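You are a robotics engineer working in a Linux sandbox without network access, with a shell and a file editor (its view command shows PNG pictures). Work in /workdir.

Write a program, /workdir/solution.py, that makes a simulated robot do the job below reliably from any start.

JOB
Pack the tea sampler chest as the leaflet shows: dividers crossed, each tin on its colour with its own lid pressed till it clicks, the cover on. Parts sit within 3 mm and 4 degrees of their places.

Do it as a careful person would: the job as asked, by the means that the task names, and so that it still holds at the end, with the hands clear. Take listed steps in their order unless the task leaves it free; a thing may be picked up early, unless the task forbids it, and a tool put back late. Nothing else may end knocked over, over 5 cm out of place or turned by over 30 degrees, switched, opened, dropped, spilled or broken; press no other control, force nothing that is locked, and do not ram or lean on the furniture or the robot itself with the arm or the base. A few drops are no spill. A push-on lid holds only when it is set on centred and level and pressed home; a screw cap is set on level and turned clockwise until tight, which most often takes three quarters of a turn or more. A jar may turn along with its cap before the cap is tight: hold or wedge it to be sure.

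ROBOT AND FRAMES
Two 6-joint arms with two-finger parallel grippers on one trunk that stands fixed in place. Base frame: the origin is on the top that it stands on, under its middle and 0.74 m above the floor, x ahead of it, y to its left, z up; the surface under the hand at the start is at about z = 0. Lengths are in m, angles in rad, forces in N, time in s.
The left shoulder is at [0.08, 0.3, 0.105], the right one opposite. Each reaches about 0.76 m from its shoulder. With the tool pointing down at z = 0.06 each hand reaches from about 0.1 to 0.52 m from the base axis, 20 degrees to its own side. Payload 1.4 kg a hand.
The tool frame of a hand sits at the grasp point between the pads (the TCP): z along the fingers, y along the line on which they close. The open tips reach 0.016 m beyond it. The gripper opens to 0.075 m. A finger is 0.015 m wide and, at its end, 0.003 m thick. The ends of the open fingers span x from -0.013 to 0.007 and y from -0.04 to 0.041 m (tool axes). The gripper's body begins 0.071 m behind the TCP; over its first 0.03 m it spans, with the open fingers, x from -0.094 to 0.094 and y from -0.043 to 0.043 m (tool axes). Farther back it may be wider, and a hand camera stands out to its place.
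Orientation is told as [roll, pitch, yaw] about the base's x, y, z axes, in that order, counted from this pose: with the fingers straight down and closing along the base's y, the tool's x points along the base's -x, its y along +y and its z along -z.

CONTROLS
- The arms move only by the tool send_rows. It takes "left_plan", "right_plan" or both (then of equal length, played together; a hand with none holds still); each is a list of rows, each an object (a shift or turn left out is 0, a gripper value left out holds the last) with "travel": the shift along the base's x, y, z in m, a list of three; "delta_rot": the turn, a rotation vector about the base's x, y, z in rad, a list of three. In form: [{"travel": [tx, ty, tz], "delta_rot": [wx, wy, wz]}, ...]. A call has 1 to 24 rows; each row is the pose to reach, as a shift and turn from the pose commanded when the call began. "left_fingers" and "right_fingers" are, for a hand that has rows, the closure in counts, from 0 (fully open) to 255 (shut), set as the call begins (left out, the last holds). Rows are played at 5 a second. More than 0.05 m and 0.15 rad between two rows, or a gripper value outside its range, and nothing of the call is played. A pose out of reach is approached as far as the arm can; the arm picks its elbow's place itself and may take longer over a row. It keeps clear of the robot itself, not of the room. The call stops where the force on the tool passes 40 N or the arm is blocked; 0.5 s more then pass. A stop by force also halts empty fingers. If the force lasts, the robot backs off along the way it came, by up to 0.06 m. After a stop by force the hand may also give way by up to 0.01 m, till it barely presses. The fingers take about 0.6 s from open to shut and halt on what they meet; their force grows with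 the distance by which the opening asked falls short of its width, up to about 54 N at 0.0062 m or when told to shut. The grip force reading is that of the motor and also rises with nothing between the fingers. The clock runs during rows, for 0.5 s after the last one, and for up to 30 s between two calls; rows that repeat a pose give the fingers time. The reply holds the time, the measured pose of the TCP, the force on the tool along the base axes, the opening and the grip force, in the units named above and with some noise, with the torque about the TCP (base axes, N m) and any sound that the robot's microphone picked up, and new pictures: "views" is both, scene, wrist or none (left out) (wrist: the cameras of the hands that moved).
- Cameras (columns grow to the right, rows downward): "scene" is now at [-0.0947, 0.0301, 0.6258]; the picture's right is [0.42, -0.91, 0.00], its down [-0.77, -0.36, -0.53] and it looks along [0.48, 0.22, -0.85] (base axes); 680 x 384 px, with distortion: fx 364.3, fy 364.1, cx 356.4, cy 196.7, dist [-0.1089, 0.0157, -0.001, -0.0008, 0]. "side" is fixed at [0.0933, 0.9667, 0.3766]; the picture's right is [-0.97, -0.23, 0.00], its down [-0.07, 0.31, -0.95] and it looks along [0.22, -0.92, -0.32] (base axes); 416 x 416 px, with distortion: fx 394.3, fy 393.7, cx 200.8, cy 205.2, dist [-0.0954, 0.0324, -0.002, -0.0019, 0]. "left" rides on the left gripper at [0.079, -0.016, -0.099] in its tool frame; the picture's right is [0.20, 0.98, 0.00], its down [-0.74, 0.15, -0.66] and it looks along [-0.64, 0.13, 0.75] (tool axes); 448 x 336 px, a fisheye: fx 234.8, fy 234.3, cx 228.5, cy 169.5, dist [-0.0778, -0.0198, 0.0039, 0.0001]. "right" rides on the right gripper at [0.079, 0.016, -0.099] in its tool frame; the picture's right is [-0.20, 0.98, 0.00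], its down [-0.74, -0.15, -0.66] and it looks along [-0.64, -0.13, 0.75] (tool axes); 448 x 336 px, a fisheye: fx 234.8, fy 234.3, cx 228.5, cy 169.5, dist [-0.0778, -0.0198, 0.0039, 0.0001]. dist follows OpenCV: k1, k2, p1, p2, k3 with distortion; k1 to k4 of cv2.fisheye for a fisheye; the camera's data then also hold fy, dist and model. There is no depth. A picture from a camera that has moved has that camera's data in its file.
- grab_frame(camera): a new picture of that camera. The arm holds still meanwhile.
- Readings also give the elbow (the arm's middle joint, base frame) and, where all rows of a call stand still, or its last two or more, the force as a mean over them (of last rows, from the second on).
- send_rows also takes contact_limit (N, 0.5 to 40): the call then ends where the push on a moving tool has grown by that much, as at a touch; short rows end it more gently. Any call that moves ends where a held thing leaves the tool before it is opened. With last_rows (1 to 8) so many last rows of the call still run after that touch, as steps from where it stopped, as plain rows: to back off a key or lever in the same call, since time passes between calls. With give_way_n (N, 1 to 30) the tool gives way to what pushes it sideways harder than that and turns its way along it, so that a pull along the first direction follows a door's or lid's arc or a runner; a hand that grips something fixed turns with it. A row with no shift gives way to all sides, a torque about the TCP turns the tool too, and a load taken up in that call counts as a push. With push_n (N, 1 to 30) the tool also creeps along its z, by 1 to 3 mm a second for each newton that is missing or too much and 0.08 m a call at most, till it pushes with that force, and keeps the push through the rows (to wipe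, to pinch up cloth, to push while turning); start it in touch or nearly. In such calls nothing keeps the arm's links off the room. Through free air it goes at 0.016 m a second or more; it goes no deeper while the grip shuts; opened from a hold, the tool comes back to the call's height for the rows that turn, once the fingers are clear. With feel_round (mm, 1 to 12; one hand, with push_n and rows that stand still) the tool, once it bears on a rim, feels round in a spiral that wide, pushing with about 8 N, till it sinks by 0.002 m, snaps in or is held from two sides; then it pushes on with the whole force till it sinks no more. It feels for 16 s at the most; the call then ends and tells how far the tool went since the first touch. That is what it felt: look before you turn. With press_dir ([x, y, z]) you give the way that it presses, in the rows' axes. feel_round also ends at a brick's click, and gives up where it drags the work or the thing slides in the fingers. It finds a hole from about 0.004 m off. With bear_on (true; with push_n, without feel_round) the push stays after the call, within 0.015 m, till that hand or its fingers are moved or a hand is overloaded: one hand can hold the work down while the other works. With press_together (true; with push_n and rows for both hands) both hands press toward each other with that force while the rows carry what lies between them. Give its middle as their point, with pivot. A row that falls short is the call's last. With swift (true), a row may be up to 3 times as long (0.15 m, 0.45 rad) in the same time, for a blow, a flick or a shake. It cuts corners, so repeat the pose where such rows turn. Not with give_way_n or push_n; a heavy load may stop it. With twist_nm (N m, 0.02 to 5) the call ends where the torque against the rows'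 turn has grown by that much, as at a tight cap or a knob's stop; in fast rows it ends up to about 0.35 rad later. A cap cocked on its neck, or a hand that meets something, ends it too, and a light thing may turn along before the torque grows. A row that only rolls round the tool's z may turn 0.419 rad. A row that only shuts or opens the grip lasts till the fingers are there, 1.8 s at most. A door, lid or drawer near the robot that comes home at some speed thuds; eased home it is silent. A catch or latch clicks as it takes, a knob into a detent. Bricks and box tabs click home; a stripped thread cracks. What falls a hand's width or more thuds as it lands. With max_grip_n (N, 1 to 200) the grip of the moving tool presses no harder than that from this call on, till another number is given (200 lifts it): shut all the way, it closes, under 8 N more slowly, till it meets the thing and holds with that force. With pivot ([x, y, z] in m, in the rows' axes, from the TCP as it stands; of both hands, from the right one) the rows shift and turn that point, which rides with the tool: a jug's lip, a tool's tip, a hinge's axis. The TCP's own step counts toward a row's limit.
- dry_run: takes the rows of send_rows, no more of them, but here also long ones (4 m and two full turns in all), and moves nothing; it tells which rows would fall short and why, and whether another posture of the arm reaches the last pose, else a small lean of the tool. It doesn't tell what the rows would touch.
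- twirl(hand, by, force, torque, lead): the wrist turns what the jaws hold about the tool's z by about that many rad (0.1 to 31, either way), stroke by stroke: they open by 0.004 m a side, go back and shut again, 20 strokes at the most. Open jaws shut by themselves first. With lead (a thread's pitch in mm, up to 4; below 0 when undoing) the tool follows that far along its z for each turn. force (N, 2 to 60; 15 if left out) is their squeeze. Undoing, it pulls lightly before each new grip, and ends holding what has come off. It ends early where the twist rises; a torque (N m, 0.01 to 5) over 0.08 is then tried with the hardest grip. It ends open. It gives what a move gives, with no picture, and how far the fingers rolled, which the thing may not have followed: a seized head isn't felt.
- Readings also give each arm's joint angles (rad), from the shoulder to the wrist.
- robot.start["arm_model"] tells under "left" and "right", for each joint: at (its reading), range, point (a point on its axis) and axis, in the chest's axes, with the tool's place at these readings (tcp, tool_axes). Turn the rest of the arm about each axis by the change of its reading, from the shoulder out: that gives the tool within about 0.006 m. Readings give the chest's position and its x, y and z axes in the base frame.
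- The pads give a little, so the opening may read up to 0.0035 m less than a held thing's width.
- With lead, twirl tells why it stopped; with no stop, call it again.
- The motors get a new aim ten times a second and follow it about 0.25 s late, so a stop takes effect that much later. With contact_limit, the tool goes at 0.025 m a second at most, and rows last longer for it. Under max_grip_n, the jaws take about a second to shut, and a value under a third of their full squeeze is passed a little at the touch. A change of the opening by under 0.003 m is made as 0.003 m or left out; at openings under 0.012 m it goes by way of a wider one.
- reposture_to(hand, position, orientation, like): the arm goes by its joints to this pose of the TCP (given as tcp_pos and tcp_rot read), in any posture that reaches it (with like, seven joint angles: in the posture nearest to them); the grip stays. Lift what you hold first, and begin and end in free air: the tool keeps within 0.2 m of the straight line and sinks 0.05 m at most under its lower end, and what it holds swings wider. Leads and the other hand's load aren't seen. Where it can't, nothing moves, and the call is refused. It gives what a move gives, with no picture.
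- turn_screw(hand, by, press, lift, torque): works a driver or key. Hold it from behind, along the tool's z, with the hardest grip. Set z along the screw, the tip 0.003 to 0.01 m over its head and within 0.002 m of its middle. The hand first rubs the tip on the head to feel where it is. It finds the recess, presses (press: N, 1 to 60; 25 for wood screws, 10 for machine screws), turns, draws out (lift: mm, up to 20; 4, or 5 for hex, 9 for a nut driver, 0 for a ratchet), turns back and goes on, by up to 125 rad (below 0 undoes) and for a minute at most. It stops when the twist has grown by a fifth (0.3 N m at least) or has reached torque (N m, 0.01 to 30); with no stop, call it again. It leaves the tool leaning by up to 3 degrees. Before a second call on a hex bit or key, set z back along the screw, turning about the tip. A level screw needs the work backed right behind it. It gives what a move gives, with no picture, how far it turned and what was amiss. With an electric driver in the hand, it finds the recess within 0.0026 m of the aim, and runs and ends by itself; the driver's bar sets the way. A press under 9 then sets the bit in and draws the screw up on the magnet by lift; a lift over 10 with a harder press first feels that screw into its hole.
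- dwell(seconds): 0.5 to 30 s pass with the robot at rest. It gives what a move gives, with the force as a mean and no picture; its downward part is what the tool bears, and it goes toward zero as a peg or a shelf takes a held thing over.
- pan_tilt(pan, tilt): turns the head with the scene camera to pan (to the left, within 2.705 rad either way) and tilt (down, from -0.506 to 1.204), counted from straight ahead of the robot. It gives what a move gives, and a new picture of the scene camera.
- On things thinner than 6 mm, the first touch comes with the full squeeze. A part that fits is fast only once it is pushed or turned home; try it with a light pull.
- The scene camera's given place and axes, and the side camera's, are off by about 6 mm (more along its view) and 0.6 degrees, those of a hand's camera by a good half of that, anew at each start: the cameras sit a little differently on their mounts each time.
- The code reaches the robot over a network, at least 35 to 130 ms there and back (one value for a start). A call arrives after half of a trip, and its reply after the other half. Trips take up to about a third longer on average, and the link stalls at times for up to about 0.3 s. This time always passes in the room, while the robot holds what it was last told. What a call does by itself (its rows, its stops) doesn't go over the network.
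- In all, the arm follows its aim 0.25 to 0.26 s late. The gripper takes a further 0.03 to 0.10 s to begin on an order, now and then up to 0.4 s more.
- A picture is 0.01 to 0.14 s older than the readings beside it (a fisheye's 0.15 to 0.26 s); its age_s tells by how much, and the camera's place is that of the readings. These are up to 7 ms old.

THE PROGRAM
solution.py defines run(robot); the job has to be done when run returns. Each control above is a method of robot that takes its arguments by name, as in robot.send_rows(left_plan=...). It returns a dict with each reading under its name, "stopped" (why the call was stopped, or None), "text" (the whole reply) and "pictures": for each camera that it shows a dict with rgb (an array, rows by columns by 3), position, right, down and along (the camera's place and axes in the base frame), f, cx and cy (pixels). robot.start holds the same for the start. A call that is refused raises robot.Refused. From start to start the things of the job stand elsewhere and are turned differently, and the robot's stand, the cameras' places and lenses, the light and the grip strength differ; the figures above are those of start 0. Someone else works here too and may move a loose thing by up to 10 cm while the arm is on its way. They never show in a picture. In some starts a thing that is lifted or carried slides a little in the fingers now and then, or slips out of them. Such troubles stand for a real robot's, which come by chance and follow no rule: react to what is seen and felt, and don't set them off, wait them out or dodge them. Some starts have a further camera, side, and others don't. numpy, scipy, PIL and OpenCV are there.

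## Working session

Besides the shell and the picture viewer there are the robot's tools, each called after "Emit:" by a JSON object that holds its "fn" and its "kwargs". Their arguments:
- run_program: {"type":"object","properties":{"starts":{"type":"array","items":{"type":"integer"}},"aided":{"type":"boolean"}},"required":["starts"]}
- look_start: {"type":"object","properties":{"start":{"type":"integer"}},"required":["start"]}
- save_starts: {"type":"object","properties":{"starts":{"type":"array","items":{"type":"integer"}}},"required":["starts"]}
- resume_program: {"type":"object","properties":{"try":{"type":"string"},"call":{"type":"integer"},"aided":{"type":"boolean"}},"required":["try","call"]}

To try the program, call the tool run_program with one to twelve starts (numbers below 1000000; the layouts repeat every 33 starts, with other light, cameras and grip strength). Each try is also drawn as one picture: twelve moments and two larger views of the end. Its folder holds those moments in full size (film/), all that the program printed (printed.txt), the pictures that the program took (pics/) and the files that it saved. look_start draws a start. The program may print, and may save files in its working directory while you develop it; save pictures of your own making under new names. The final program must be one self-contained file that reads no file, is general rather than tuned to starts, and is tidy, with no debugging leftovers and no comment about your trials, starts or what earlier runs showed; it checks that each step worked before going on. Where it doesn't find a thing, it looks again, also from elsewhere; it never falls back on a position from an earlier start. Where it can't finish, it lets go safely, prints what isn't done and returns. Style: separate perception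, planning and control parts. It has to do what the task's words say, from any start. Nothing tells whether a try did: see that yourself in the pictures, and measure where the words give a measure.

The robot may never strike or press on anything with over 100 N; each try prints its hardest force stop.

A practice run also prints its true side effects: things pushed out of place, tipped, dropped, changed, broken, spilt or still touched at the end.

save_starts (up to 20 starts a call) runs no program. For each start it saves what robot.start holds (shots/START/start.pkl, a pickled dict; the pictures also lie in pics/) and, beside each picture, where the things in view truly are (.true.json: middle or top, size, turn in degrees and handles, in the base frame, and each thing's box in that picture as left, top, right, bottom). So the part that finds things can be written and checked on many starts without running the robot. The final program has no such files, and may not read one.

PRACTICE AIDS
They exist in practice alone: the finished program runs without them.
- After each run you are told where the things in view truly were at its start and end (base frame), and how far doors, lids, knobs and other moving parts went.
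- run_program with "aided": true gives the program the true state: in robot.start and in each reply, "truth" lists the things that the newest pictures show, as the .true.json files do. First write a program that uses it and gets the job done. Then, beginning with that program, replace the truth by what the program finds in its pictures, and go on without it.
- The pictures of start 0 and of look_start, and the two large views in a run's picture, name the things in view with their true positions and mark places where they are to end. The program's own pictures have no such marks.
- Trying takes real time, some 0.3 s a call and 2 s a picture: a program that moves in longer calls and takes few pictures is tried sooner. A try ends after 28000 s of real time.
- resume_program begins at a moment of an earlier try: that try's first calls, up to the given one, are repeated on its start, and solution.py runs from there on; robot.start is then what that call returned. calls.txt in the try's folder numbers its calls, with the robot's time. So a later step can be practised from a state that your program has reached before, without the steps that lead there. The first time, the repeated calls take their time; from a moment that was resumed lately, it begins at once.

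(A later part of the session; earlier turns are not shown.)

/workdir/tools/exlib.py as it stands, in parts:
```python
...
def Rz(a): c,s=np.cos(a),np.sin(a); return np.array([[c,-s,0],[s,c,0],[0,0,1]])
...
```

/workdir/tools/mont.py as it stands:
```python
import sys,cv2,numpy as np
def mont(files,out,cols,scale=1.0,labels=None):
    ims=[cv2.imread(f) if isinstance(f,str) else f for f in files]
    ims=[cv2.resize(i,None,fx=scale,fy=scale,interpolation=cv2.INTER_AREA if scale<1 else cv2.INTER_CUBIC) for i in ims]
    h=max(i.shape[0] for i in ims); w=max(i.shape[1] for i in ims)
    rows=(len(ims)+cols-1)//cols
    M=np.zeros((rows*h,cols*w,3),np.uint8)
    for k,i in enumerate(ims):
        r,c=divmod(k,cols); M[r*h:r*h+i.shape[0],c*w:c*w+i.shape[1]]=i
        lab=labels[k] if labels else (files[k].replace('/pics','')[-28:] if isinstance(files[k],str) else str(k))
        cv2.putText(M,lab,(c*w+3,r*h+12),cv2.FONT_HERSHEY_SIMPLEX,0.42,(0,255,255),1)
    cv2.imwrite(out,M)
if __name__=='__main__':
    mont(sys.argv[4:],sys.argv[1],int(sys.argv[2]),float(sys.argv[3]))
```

Emit:
{"fn": "run_program", "kwargs": {"starts": [16], "aided": true}}

```text
start 16: the program ran to its end; ended at 42 s after 43 calls; force stops 0; side effects: none; picture: runs/005_start16/film.png
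truly, at the start (base frame, m): sampler chest middle [0.293, -0.011, 0.021], turned -173.0 degrees; dark divider middle [0.147, 0.216, 0.025], turned -94.0 degrees; pale divider middle [0.198, 0.213, 0.025], turned -94.0 degrees; red tea tin middle [0.344, -0.394, 0.029], turned 76.0 degrees; yellow tea tin middle [0.119, -0.064, 0.029], turned -118.0 degrees; green tea tin middle [0.105, 0.03, 0.029], turned 114.0 degrees; blue tea tin middle [0.549, -0.284, 0.029], turned -130.0 degrees; chest cover middle [0.355, 0.203, 0.035], turned 98.0 degrees; red tin lid middle [0.24, -0.47, 0.008], turned -55.0 degrees; yellow tin lid middle [0.345, -0.261, 0.008], turned -156.0 degrees; green tin lid middle [0.218, -0.238, 0.008], turned -42.0 degrees; blue tin lid middle [0.319, -0.151, 0.008], turned 126.0 degrees; divider block middle [0.172, 0.214, 0.01], turned -94.0 degrees; leaflet middle [0.579, -0.008, 0.133], turned -96.0 degrees
truly, at the end (base frame, m): sampler chest middle [0.293, -0.011, 0.021], turned -173.0 degrees; dark divider middle [0.147, 0.216, 0.025], turned -94.0 degrees; pale divider middle [0.198, 0.213, 0.025], turned -94.0 degrees; red tea tin middle [0.344, -0.394, 0.029], turned 76.0 degrees; yellow tea tin middle [0.119, -0.064, 0.029], turned -118.0 degrees; green tea tin middle [0.105, 0.03, 0.029], turned 114.0 degrees; blue tea tin middle [0.549, -0.284, 0.029], turned -130.0 degrees; chest cover middle [0.355, 0.203, 0.035], turned 98.0 degrees; red tin lid middle [0.24, -0.47, 0.008], turned -55.0 degrees; yellow tin lid middle [0.345, -0.261, 0.008], turned -156.0 degrees; green tin lid middle [0.218, -0.238, 0.008], turned -42.0 degrees; blue tin lid middle [0.319, -0.151, 0.008], turned 126.0 degrees; divider block middle [0.172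, 0.214, 0.01], turned -94.0 degrees; leaflet middle [0.579, -0.008, 0.133], turned -96.0 degrees
7.  16. -10.   4.   1.   9.] F [1.5, -1.8, 0.5] w 0.075 0.1  
l t9.4 [ 0.3   -0.02   0.065] err [-0.5 -0.5 -3.6] dq [-4. 12. -5.  2.  5. -6.] F [1.6, -2.1, 0.9] w 0.075 0.1  
l t11.8 [0.26 0.03 0.07] err [ 1.3  1.  -1.9] dq [ 6. 12. -8.  8.  0.  9.] F [1.5, -1.1, 0.1] w 0.075 0.0  
l t13.5 [0.29 0.05 0.07] err [-1.5 -4.8 -1.8] dq [ -6.  10.  -5.  -8. -10.  13.] F [-0.5, -1.4, -0.2] w 0.075 0.0  
l t15.3 [0.29 0.05 0.14] err [-2.7  0.8  0.4] dq [ -9. -13.  15.  -5.   9.  -4.] F [-1.1, 1.8, -1.8] w 0.075 0.0  
l t17.3 [0.36 0.2  0.12] err [-0.5  0.2 -0.5] dq [-4.  4. -3.  5.  6. -9.] F [1.8, -1.1, 1.5] w 0.075 0.1  
l t18.3 [0.33 0.2  0.09] err [ 1.8  3.  -0.5] dq [11. 10. -9.  6.  1. -4.] F [1.6, -0.3, -0.1] w 0.075 0.0  
l t19.7 [0.22 0.2  0.12] err [ 2.4 -0.2 -0.3] dq [ 5.  1. -0. -9. -3. -7.] F [0.3, 0.2, 0.2] w 0.075 0.1  
l t20.8 [0.19 0.21 0.07] err [ 1.7 -0.2  0.9] dq [  6.  12. -11.   5.  -3.  -2.] F [0.5, 0.7, 0.8] w 0.075 0.2  
l t24.2 [0.17 0.21 0.07] err [ 0.5 -2.2  0.1] dq [ 0.  4. -4. -6. -3. 15.] F [1.1, -0.5, -0.2] w 0.075 0.0  
l t26.3 [0.17 0.21 0.07] err [-2.7  3.  -1.3] dq [ -50.  -10.   13.    6.   -3. -184.] F [-0.1, -0.2, -0.2] w 0.075 0.2  ["left hand out of reach, approached as far as the arm can: row 7 (row 7: the arm would meet the robot's body; short by 0.0 m and 0.105 rad)"]
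l t27.3 [0.17 0.21 0.14] err [ 0.1  0.5 -2.8] dq [ -48.   -0.   12.   -6.   -3. -179.] F [0.0, 0.4, -1.0] w 0.075 0.1  
l t30.1 [0.25 0.45 0.14] err [-2.8 -1.9  0.3] dq [ -40.  -10.   11.    7.    9. -192.] F [-0.8, -1.6, -0.3] w 0.075 0.0  
r t31.3 [ 0.345 -0.39   0.09 ] err [-0.2  1.4 -0.5] dq [ 3.  6. -5.  7.  2. -1.] F [0.8, -1.2, -0.6] w 0.075 0.1  
r t32.7 [ 0.33 -0.39  0.08] err [0.6 0.6 0.3] dq [  5.   9. -10.  10.  -5.  -4.] F [0.5, 0.1, 0.7] w 0.075 0.0  
r t34.3 [ 0.345 -0.26   0.09 ] err [-2.6 -2.9 -1.1] dq [ -5. -15.  23. -12.  -7.  -1.] F [-0.8, -0.4, -0.4] w 0.075 0.1  
r t35.3 [ 0.345 -0.26   0.04 ] err [ 2.3 -2.1  5.2] dq [ -4.  -7. -14.  12.  -7.   1.] F [0.5, 0.8, 0.8] w 0.075 0.1  
r t36.6 [ 0.345 -0.26   0.14 ] err [-0.1 -2.4 -5.3] dq [-5. 14.  7. -3. -4.  4.] F [-1.6, 0.1, -1.0] w 0.075 0.0  
r t38.7 [ 0.2  -0.02  0.14] err [ 1.9 -2.1 -0.7] dq [ -5. -13.  19. -15.  -9.  -7.] F [-0.3, -1.4, -1.1] w 0.075 0.0  
r t40.4 [0.19 0.08 0.1 ] err [ 1.9 -0.1 -1.5] dq [ -7.  16. -18.  17.   5.  -7.] F [1.1, 2.1, 0.5] w 0.075 0.1  
r t41.5 [0.19  0.13  0.085] err [ 1.2 -6.3  0.5] dq [ -8. -10.   7.  17.   4.  -5.] F [-1.1, 0.3, -0.4] w 0.075 0.1
```

```bash
cd /workdir; ls runs/005_start16/pics/*.png | tr '\n' ' '; python3 - <<'E'
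import cv2,sys,glob
sys.path.insert(0,'tools')
from mont import mont
fs=sorted(f for f in glob.glob('runs/005_start16/pics/*.png') if '000_' not in f)
mont([cv2.rotate(cv2.imread(f),cv2.ROTATE_180) for f in fs[1:7]],'tmp/m.png',3,1.4,[f[-14:] for f in fs[1:7]])
mont([cv2.rotate(cv2.imread(f),cv2.ROTATE_180) for f in fs[7:]],'tmp/m2.png',4,1.1,[f[-14:] for f in fs[7:]])
E
```

```text
runs/005_start16/pics/000_left.png runs/005_start16/pics/000_right.png runs/005_start16/pics/000_scene.png runs/005_start16/pics/000_side.png runs/005_start16/pics/002_left.png runs/005_start16/pics/004_left.png runs/005_start16/pics/006_left.png runs/005_start16/pics/009_left.png runs/005_start16/pics/011_left.png runs/005_start16/pics/014_left.png runs/005_start16/pics/016_left.png runs/005_start16/pics/020_left.png runs/005_start16/pics/022_left.png runs/005_start16/pics/024_left.png runs/005_start16/pics/026_left.png runs/005_start16/pics/029_left.png runs/005_start16/pics/031_left.png runs/005_start16/pics/036_right.png runs/005_start16/pics/038_right.png runs/005_start16/pics/042_right.png runs/005_start16/pics/045_right.png runs/005_start16/pics/048_right.png runs/005_start16/pics/050_right.png 
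```

View /workdir/tmp/m.png

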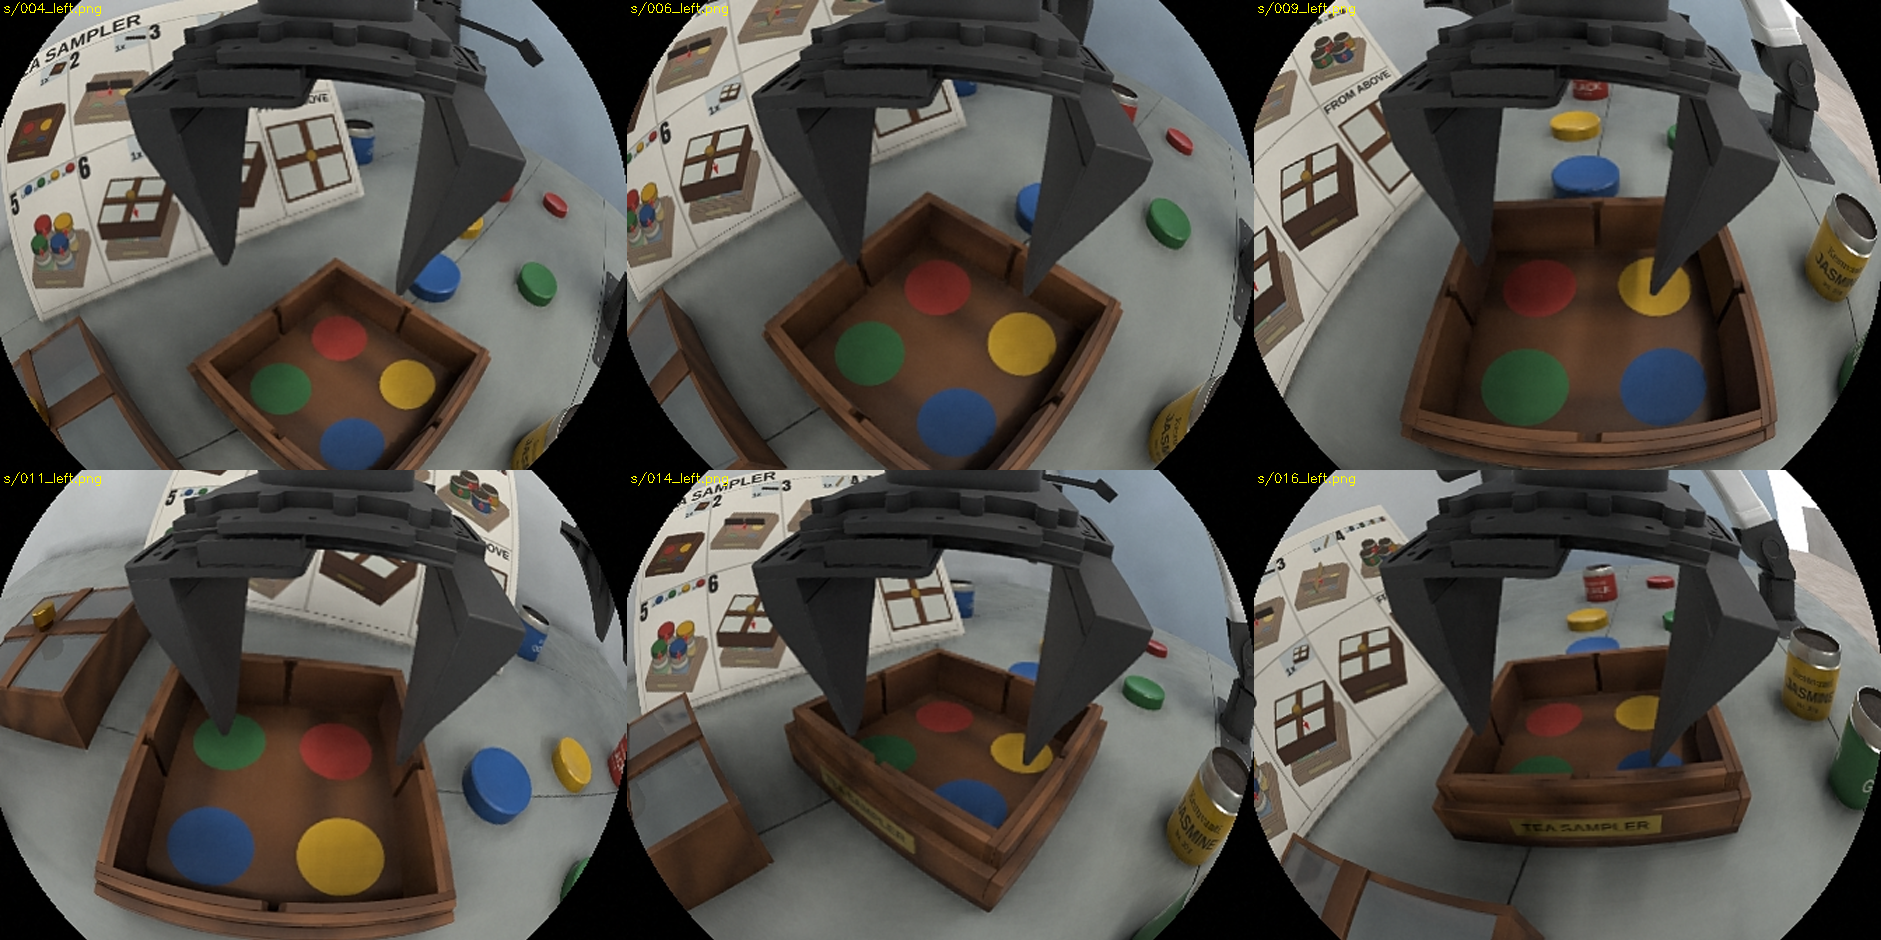

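View /workdir/tmp/m2.png

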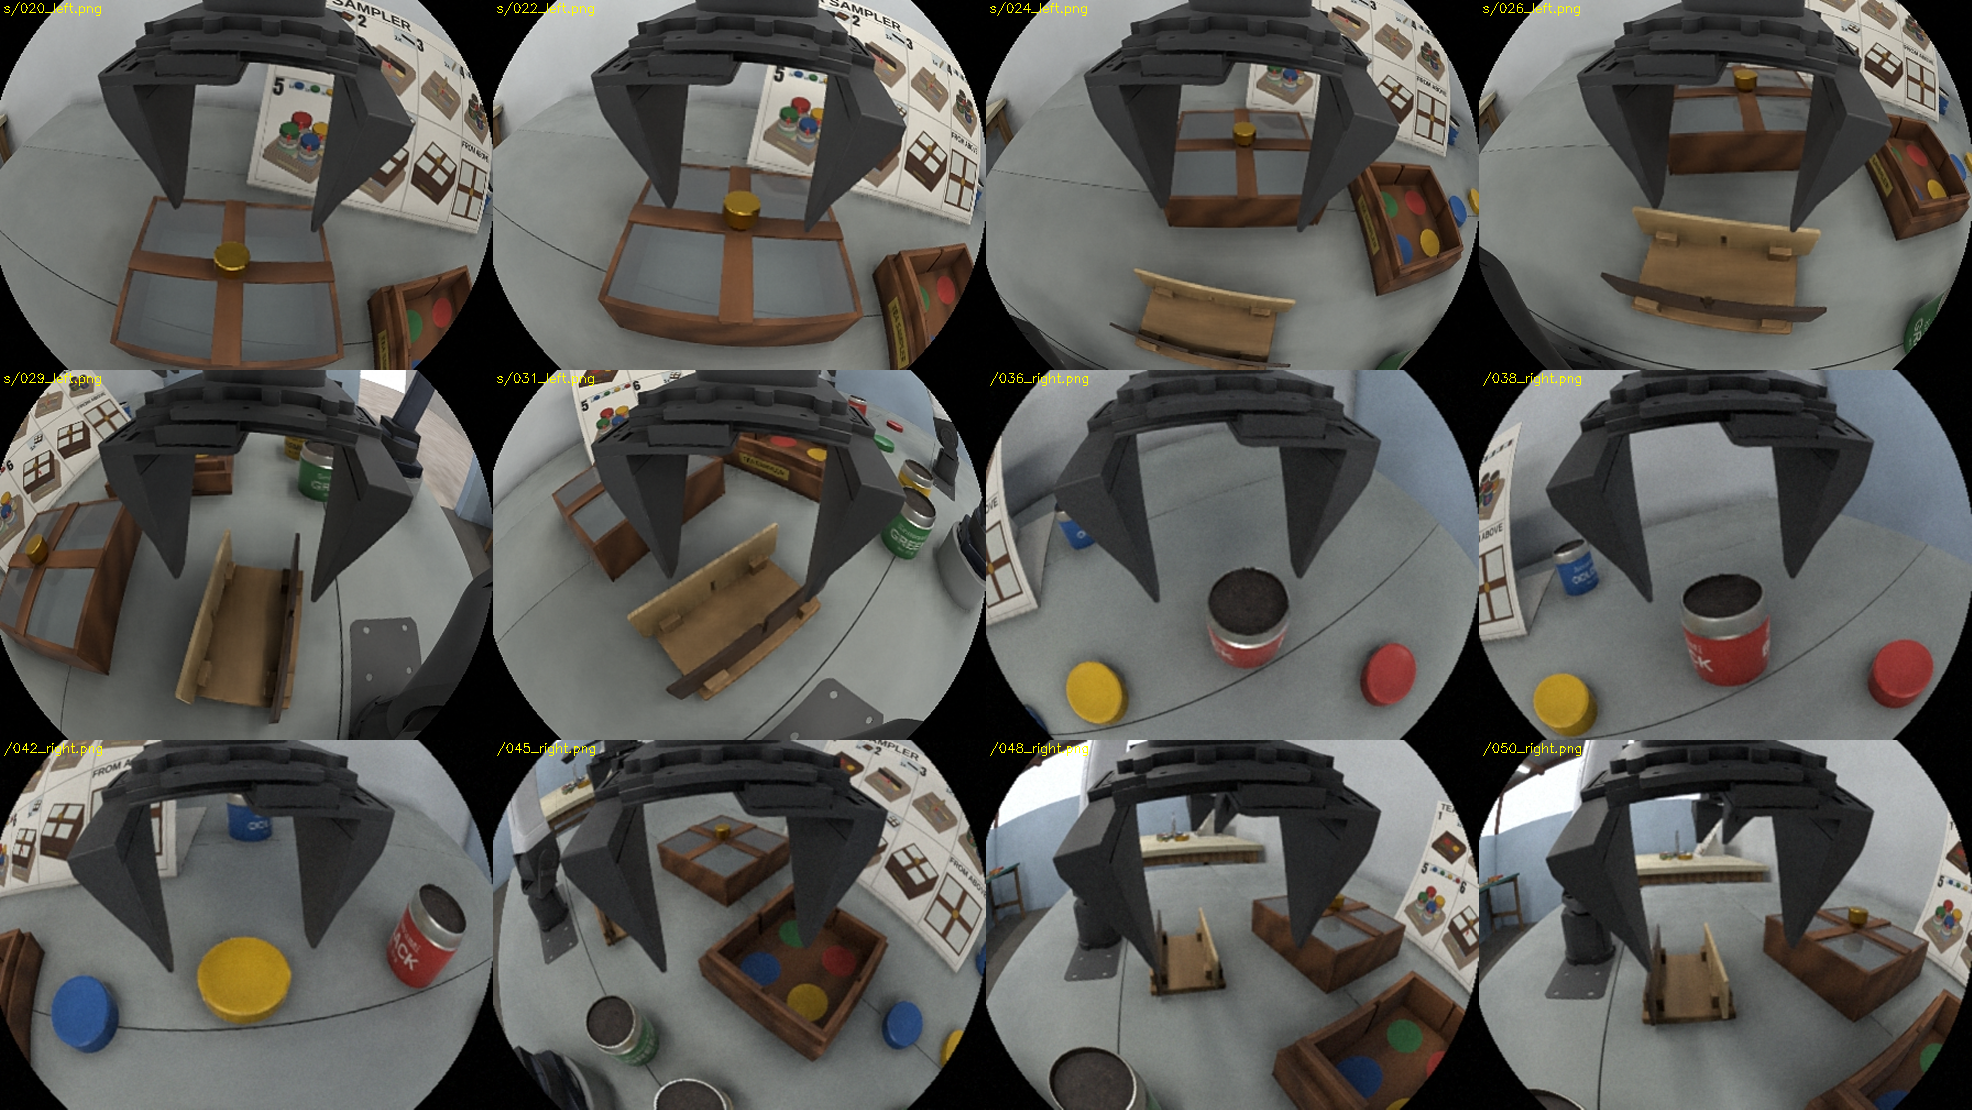

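```bash
cd /workdir; cat > tools/zoom.py <<'E'
import sys,cv2
def zoom(f,x0,y0,x1,y1,s,gamma=0.6):
    import numpy as np
    im=cv2.imread(f) if isinstance(f,str) else f
    im=cv2.resize(im[y0:y1,x0:x1],None,fx=s,fy=s,interpolation=cv2.INTER_CUBIC)
    return (255*(im/255.)**gamma).astype('uint8')
E
python3 - <<'E'
import cv2,sys,glob
sys.path.insert(0,'tools')
from mont import mont
from zoom import zoom
g=lambda n: cv2.rotate(cv2.imread('runs/005_start16/pics/'+n+'.png'),cv2.ROTATE_180)
mont([zoom(g('011_left'),60,120,340,336,3.4),zoom(g('014_left'),100,116,380,332,3.4),zoom(g('026_left'),90,150,340,320,3.8),zoom(g('031_left'),100,120,320,310,3.8)],'tmp/m.png',2)
E
```

```text
(no output)
```

View /workdir/tmp/m.png

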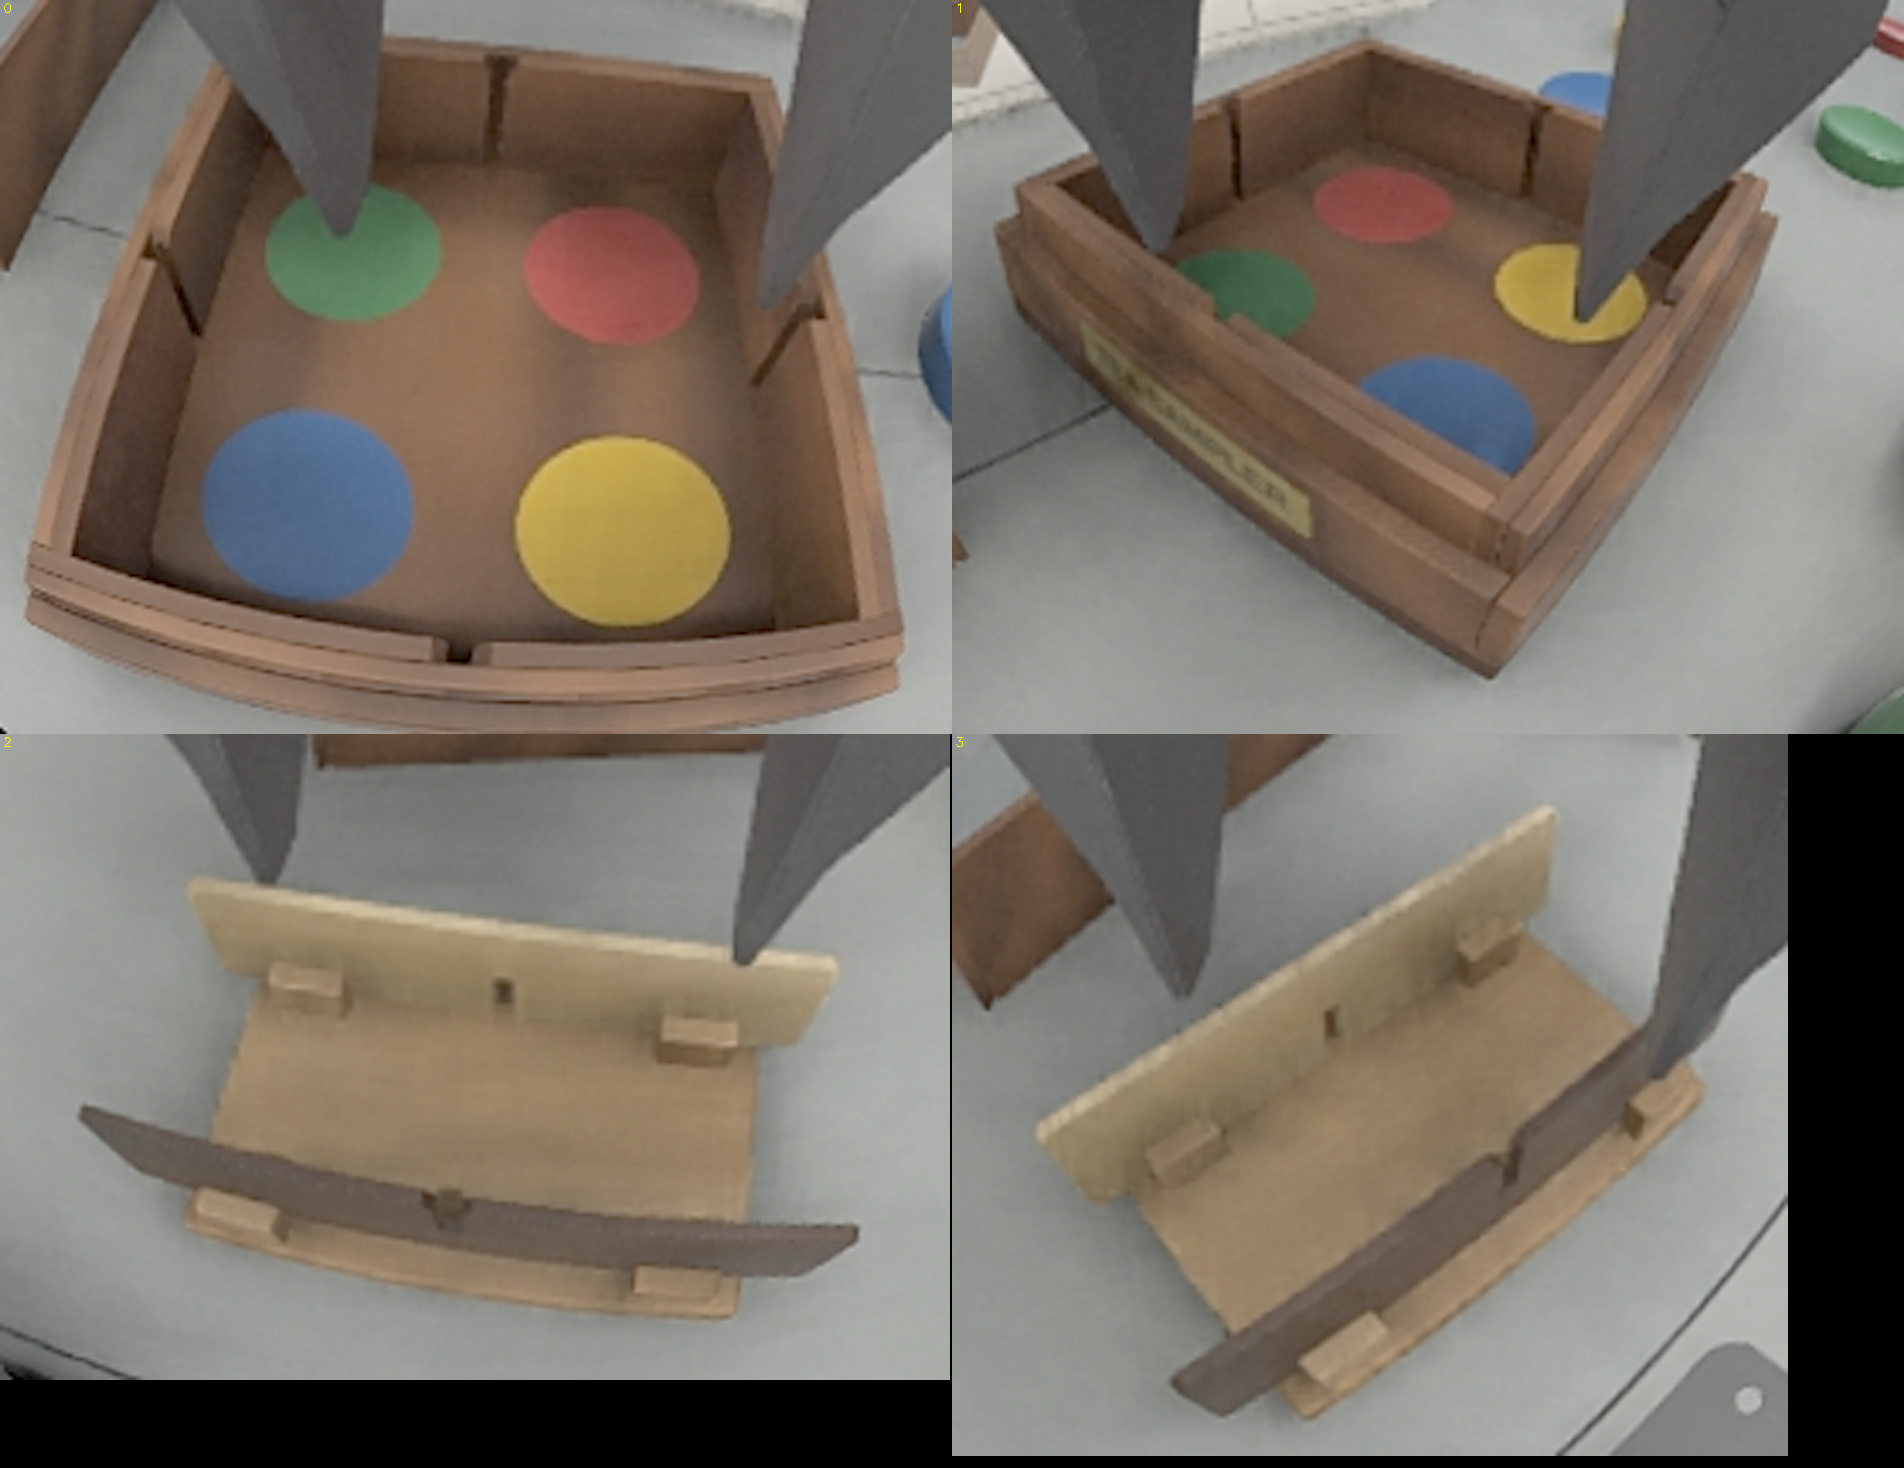

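```bash
cd /workdir; cat > tools/vis.py <<'E'
import sys; sys.path.insert(0,'/workdir/tools')
from exlib import *
import json
from scipy.optimize import least_squares
from mont import mont
def T(R=np.eye(3),p=(0,0,0)):
    M=np.eye(4);M[:3,:3]=R;M[:3,3]=p;return M
def ex(v): return T(Rot.from_rotvec(v[3:6]).as_matrix(),v[:3])
def lg(M): return np.r_[M[:3,3],Rot.from_matrix(M[:3,:3]).as_rotvec()]
def ap(M,P): return np.asarray(P)@M[:3,:3].T+M[:3,3]
inv=np.linalg.inv
def campose(c):
    R=np.array([c['right'],c['down'],c['along']],float).T
    return T(Rot.from_matrix(R).as_matrix(),c['position'])
def proj(c,P):
    k=c['dist']
    if c['model']=='fisheye':
        r=np.hypot(P[:,0],P[:,1])+1e-12; t=np.arctan2(r,P[:,2]);t2=t*t
        s=t*(1+t2*(k[0]+t2*(k[1]+t2*(k[2]+t2*k[3]))))/r; x,y=P[:,0]*s,P[:,1]*s
    else:
        a,b=P[:,0]/P[:,2],P[:,1]/P[:,2];r2=a*a+b*b;s=1+r2*(k[0]+r2*(k[1]+r2*k[4]))
        x=a*s+2*k[2]*a*b+k[3]*(r2+2*a*a);y=b*s+k[2]*(r2+2*b*b)+2*k[3]*a*b
    return np.c_[c['f']*x+c['cx'],c['fy']*y+c['cy']]
def rays(c,uv):
    uv=np.asarray(uv,float).reshape(-1,1,2);K=np.array([[c['f'],0,c['cx']],[0,c['fy'],c['cy']],[0,0,1]])
    n=(cv2.fisheye.undistortPoints(uv,K,np.array(c['dist'],float)) if c['model']=='fisheye' else cv2.undistortPoints(uv,K,np.array(c['dist'],float))).reshape(-1,2)
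    d=np.c_[n,np.ones(len(n))];return d/np.linalg.norm(d,axis=1)[:,None]
def loadpic(f):
    c=json.load(open(f[:-4]+'.json'));c['rgb']=cv2.imread(f)[:,:,::-1].copy();return c
def seg(a,b,n=20,m=0.04):
    a,b=np.array(a,float),np.array(b,float);t=np.linspace(m,1-m,n)[:,None]
    return a+(b-a)*t,np.tile((b-a)/np.linalg.norm(b-a),(n,1))
def circ(c,r,n=48):
    a=np.arange(n)*2*np.pi/n
    return np.array(c)+r*np.c_[np.cos(a),np.sin(a),0*a],np.c_[-np.sin(a),np.cos(a),0*a]
def normals(c,M,P,D):
    u=proj(c,ap(M,P));t=proj(c,ap(M,P+1e-4*D))-u;t/=np.linalg.norm(t,axis=1)[:,None]+1e-12
    return u,np.c_[t[:,1],-t[:,0]]
def profile(img,u,n,w,st=.25):
    s=np.arange(-w,w+1e-6,st);m=(u[:,None,:]+n[:,None,:]*s[None,:,None]).astype(np.float32)
    return cv2.remap(img,m[...,0],m[...,1],cv2.INTER_CUBIC),s
def overlay(c,curves,s=4,box=None,gamma=.6,rot=True):
    im=c['rgb'][:,:,::-1]; H,W=im.shape[:2]
    if box is None:
        U=np.vstack([u for u,_ in curves]);box=[max(0,int(U[:,0].min())-8),max(0,int(U[:,1].min())-8),min(W,int(U[:,0].max())+9),min(H,int(U[:,1].max())+9)]
    x0,y0,x1,y1=box
    z=(255*(cv2.resize(im[y0:y1,x0:x1],None,fx=s,fy=s,interpolation=cv2.INTER_CUBIC)/255.)**gamma).astype('uint8')
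    for u,col in curves:
        for p in u:
            if np.isfinite(p).all() and abs(p).max()<2000: cv2.circle(z,(int(((p[0]-x0+.5)*s-.5)*16),int(((p[1]-y0+.5)*s-.5)*16)),14,col,-1,cv2.LINE_AA,4)
    return cv2.rotate(z,cv2.ROTATE_180) if rot and c['model']=='fisheye' else z
E
cat > tmp/g1.py <<'E'
import sys; sys.path.insert(0,'tools')
from vis import *
names=['004','006','009','011','014','016']
C=[loadpic(f'runs/005_start16/pics/{n}_left.png') for n in names]+[loadpic('runs/005_start16/pics/045_right.png')]
W=T(Rz(np.radians(-173)),[.293,-.011,0])
SGN={'r':(-1,1),'y':(1,1),'g':(-1,-1),'b':(1,-1)}
def cls(c):
    h=cv2.cvtColor(c['rgb'],cv2.COLOR_RGB2HSV).astype(int);H,S,V=h[...,0]*2,h[...,1],h[...,2]
    return {'r':((H<9)|(H>340))&(S>120),'y':(H>38)&(H<65)&(S>130),'g':(H>90)&(H<170)&(S>80),'b':(H>195)&(H<240)&(S>100)}
g=np.array([.0325,.0305,.018]);zf=.006
Ms=[inv(campose(c))@W for c in C]
def discs(g): return {k:circ([s[0]*g[0],s[1]*g[1],zf],g[2]) for k,s in SGN.items()}
def meas(c,M,g,w):
    K=cls(c);out=[]
    lab=cv2.cvtColor(c['rgb'].astype(np.float32)/255,cv2.COLOR_RGB2Lab)
    for k,(P,D) in discs(g).items():
        u,n=normals(c,M,P,D)
        n*=np.sign(((u-u.mean(0))*n).sum(1))[:,None]
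        pr,s=profile(K[k].astype(np.float32),u,n,w)
        pl,_=profile(lab,u,n,w+5)
        for i in range(len(u)):
            j=np.where((pr[i,:-1]>.5)&(pr[i,1:]<=.5))[0]
            if len(j)==0: continue
            j=j[np.argmin(abs(s[j]))]+20
            a,b=pl[i,j-14:j-8].mean(0),pl[i,j+8:j+14].mean(0)
            if not(b[1]>7 and 7<b[2]<32): continue
            f=(pl[i,j-8:j+9]-b)@(a-b)/((a-b)@(a-b))
            off=s[j-20]-2.125+f.sum()*.25
            out.append((k,i,u[i]+n[i]*off,n[i]))
    return out
for it,w in enumerate([25,15,6,3,3]):
    obs=[meas(c,M,g,w) for c,M in zip(C,Ms)]
    def res(x):
        gg=g.copy()
        if it>0: gg[1:]+=x[-2:]
        d=discs(gg);r=[]
        for v,(c,M,o) in enumerate(zip(C,Ms,obs)):
            P=np.array([d[k][0][i] for k,i,_,_ in o]);r.append(((proj(c,ap(M@ex(x[6*v:6*v+6]),P))-np.array([a[2] for a in o]))*np.array([a[3] for a in o])).sum(1))
        return np.concatenate(r)
    R=least_squares(res,np.zeros(6*len(C)+2),loss='cauchy',f_scale=max(.3,w/6),x_scale=1e-3)
    Ms=[M@ex(R.x[6*v:6*v+6]) for v,M in enumerate(Ms)];g[1:]+=R.x[-2:]*(it>0)
    print(g*1000,np.median(abs(R.fun)),[len(o) for o in obs])
for c,M in zip(C,Ms):
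    tr=W@inv(M);rd=campose(c);print((tr[:3,3]-rd[:3,3])*1000,np.degrees(Rot.from_matrix(tr[:3,:3]@rd[:3,:3].T).as_rotvec()))
pickle.dump((C,Ms,g),open('tmp/g1.pkl','wb'))
E
python3 tmp/g1.py
```

```text
[32.5 30.5 18. ] 1.1898885649831004 [98, 87, 59, 94, 90, 74, 48]
[32.5    30.5002 20.6545] 0.1489009558883581 [111, 90, 71, 95, 103, 76, 38]
[32.5    30.5598 20.7761] 0.09462253457638739 [110, 94, 71, 96, 96, 74, 40]
[32.5    30.5829 20.8108] 0.07427041081982065 [110, 91, 72, 98, 81, 71, 36]
[32.5    30.5807 20.8174] 0.07416963827448864 [111, 91, 72, 96, 84, 69, 35]
[ 3.5477  4.8746 -1.8222] [ 1.5414 -1.6336 -1.0571]
[ 3.7922  3.0249 -1.7922] [ 0.6949 -1.9824 -1.5544]
[ 4.5653 -1.6283  0.2361] [ 1.5598 -1.4462 -0.7929]
[-1.4737  2.9909 -5.4784] [ 2.2572 -1.6347 -2.8343]
[ 4.6271  1.9291 -0.361 ] [ 1.8651 -1.7193 -0.9938]
[ 1.7787 -1.4143  1.1668] [ 1.2835 -1.4701 -0.7918]
[-0.3007 -5.406  -6.4421] [4.0114 0.8184 0.1287]
```

```bash
cd /workdir; cat > tmp/g2.py <<'E'
import sys; sys.path.insert(0,'tools')
from vis import *
C,Ms,g=pickle.load(open('tmp/g1.pkl','rb'))
def rect(a,b,z,n=24):
    P=[(-a,-b,z),(a,-b,z),(a,b,z),(-a,b,z)]
    return np.vstack([seg(P[i],P[(i+1)%4],n,0)[0] for i in range(4)])
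zf=.006
cur=[(rect(.0635,.0595,zf),(0,255,0)),(rect(.0635,.0595,.042),(0,255,255)),(rect(.070,.066,.042),(255,255,0)),(rect(.072,.068,.030),(255,0,255)),(rect(.078,.074,.030),(0,0,255)),(rect(.078,.074,0),(255,0,0))]
ims=[overlay(C[i],[(proj(C[i],ap(Ms[i],P)),col) for P,col in cur],3.6) for i in [3,4,2,5]]
mont(ims,'tmp/m.png',2)
E
python3 tmp/g2.py
```

```text
(no output)
```

View /workdir/tmp/m.png

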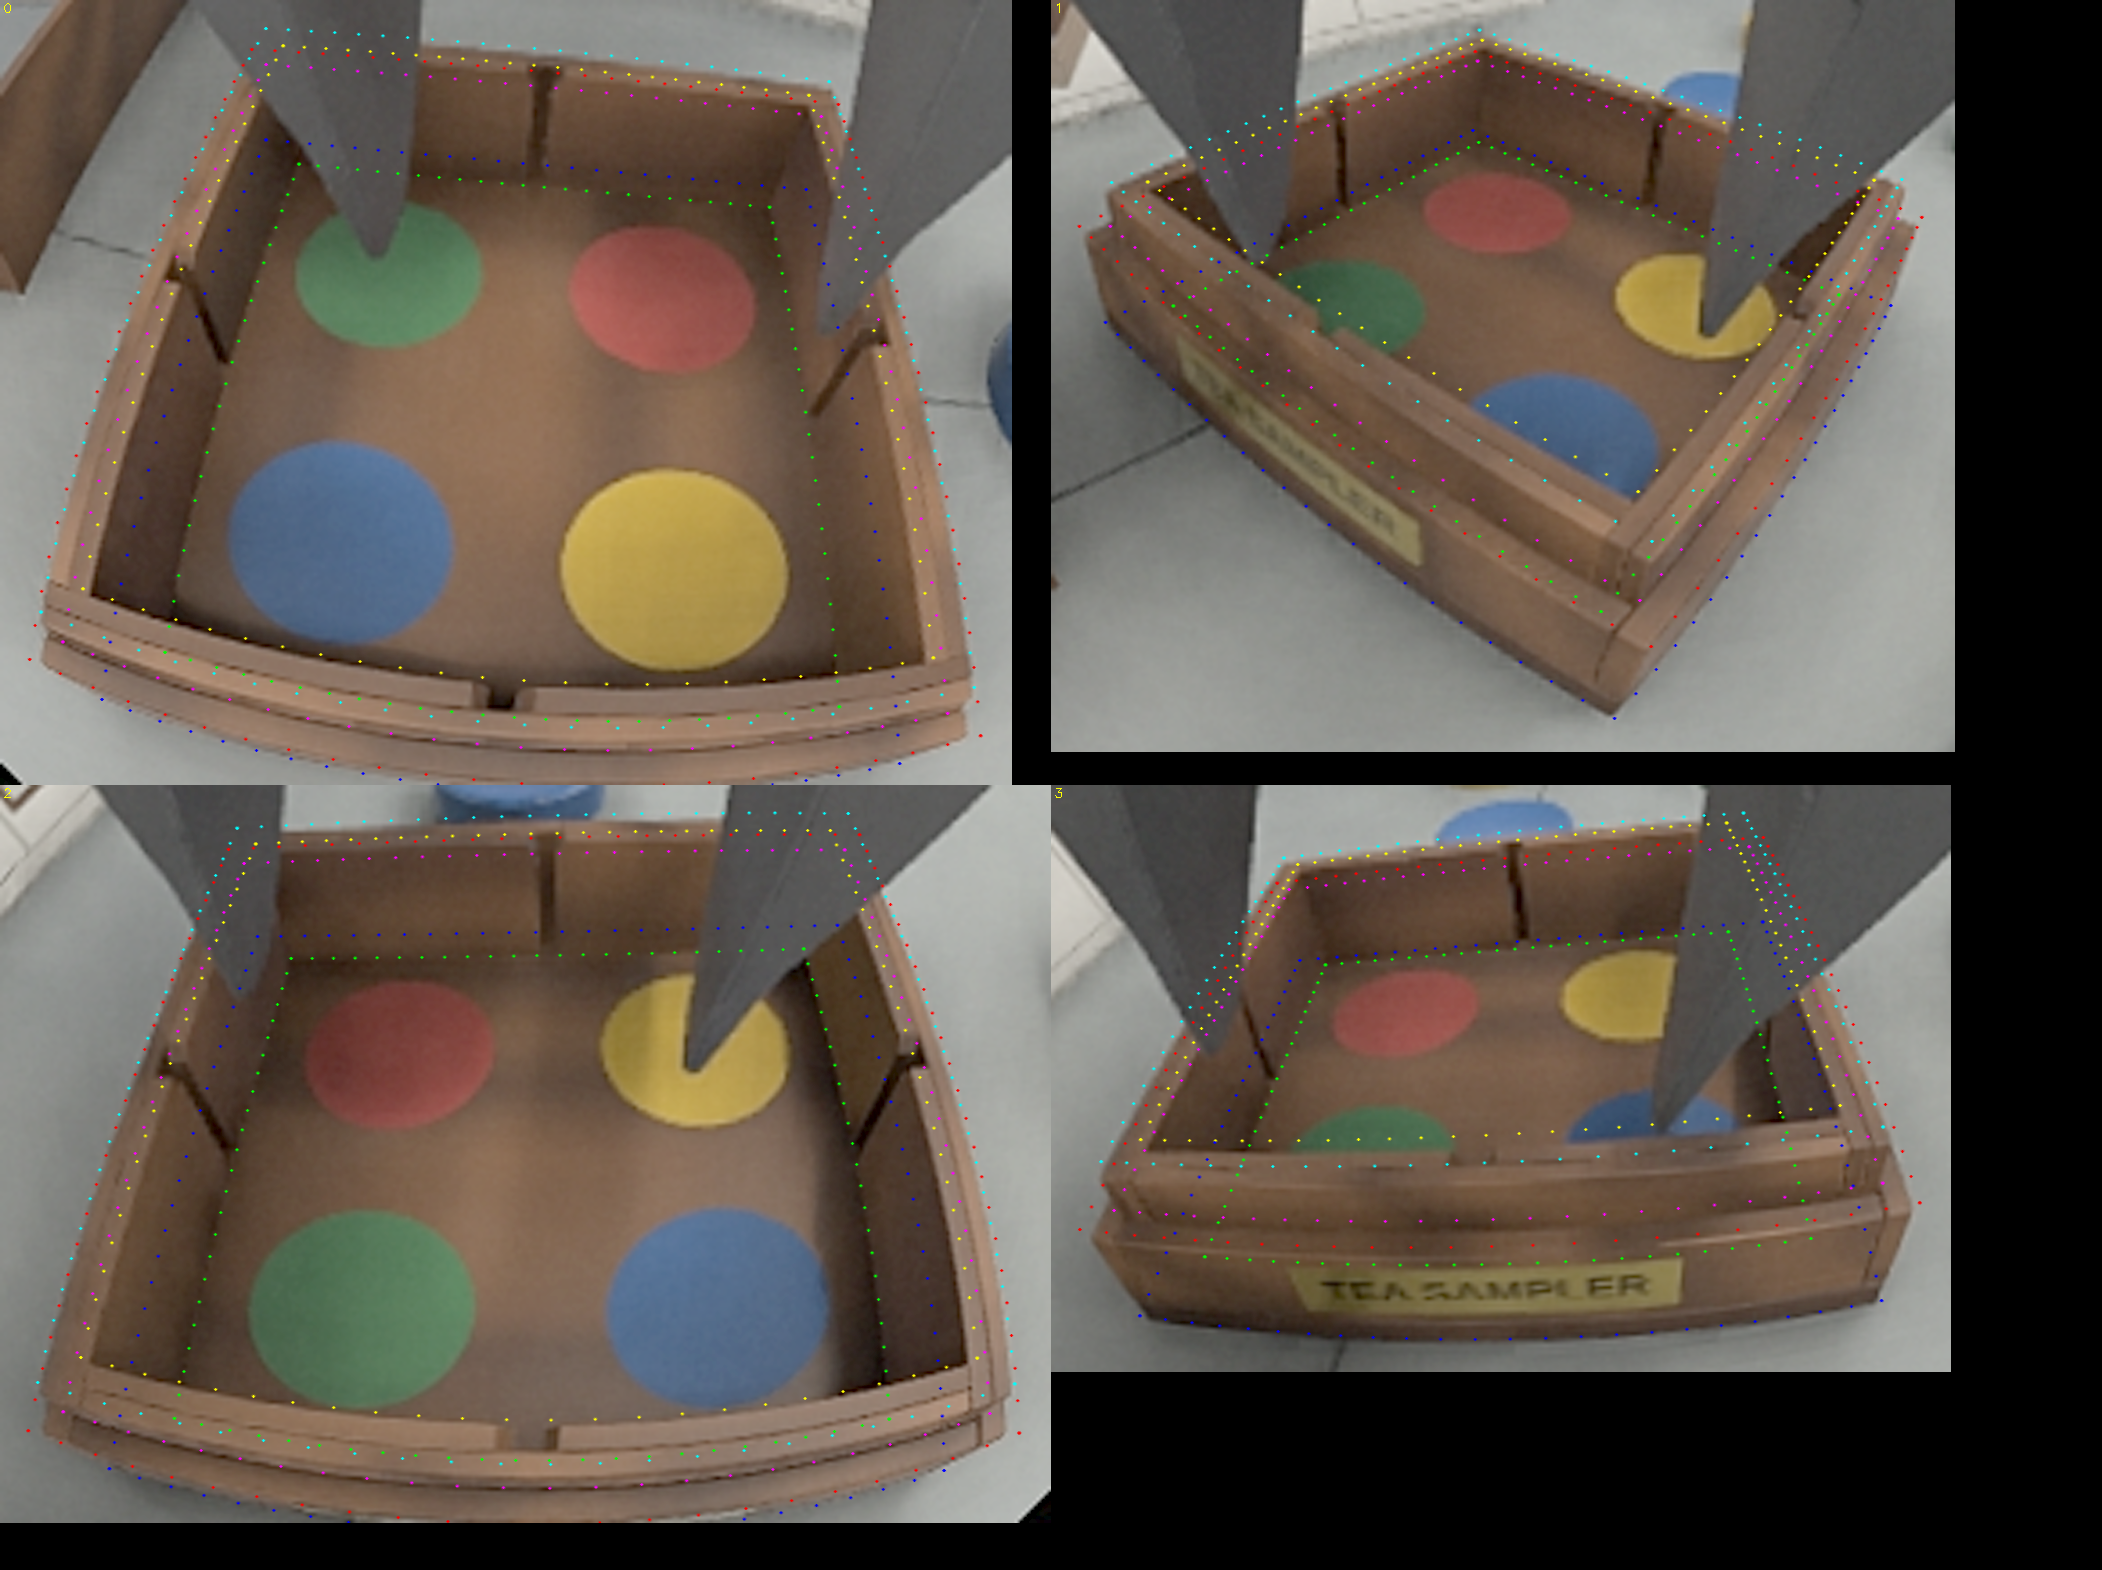

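```bash
cd /workdir; cat > tmp/g3.py <<'E'
import sys; sys.path.insert(0,'tools')
from vis import *
C,Ms,g=pickle.load(open('tmp/g1.pkl','rb'))
d=np.arange(-4,20,.1)*1e-3; z=np.arange(46,-4,-.1)*1e-3
D,Z=np.meshgrid(d,z)
acc=np.zeros(D.shape+(3,));n=0
tiles=[]
for c,M in zip(C[:6],Ms[:6]):
    im=c['rgb'].astype(np.float32);cam=inv(M)[:3,3]
    im=np.log(im+10)
    for ax,half in((0,.0635),(1,.0595)):
        for sg in(-1,1):
            S=[]
            for t in np.r_[np.linspace(-.055,-.008,14),np.linspace(.008,.055,14)]:
                P=np.zeros((D.size,3));P[:,ax]=sg*(half+D.ravel());P[:,1-ax]=t;P[:,2]=Z.ravel()
                u=proj(c,ap(M,P)).astype(np.float32).reshape(D.shape+(2,))
                if u[...,1].min()<0: continue
                S.append(cv2.remap(im,u[...,0],u[...,1],cv2.INTER_CUBIC))
            if len(S)<8: continue
            S=cv2.GaussianBlur(np.median(S,0),(0,0),1.0)
            G=np.sqrt((cv2.Sobel(S,cv2.CV_32F,1,0)**2+cv2.Sobel(S,cv2.CV_32F,0,1)**2).sum(2))
            from scipy.ndimage import maximum_filter
            ang=np.arctan2(cam[2]-.03,sg*cam[ax]-half)
            G=cv2.GaussianBlur(G,(0,0),1.0)
            nx,nz=np.sin(ang),np.cos(ang)
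            X,Y=np.meshgrid(np.arange(len(d),dtype=np.float32),np.arange(len(z),dtype=np.float32))
            a=cv2.remap(G,X+np.float32(1.2*nx),Y+np.float32(1.2*nz),1);b=cv2.remap(G,X-np.float32(1.2*nx),Y-np.float32(1.2*nz),1)
            acc+=(np.minimum(G/.15,1)*(G>a)*(G>b)*(G>.03))[...,None]*([1,1,.3] if ax else [.3,1,1])
I=np.clip(acc*60,0,255).astype('uint8');I=cv2.resize(I,None,fx=2.5,fy=2.5)
I=cv2.copyMakeBorder(I,0,20,30,0,0)
for k in range(-4,20,2): cv2.putText(I,str(k),(30+int((k+4)*25)-4,I.shape[0]-4),0,.4,(0,0,255));I[::6,30+int((k+4)*25)]=(0,0,200)
for k in range(-2,46,2): cv2.putText(I,str(k),(2,int((46-k)*25)+4),0,.4,(0,0,255));I[int((46-k)*25),30::6]=(0,0,200)
cv2.imwrite('tmp/m.png',I)
E
python3 tmp/g3.py
```

```text
(no output)
```

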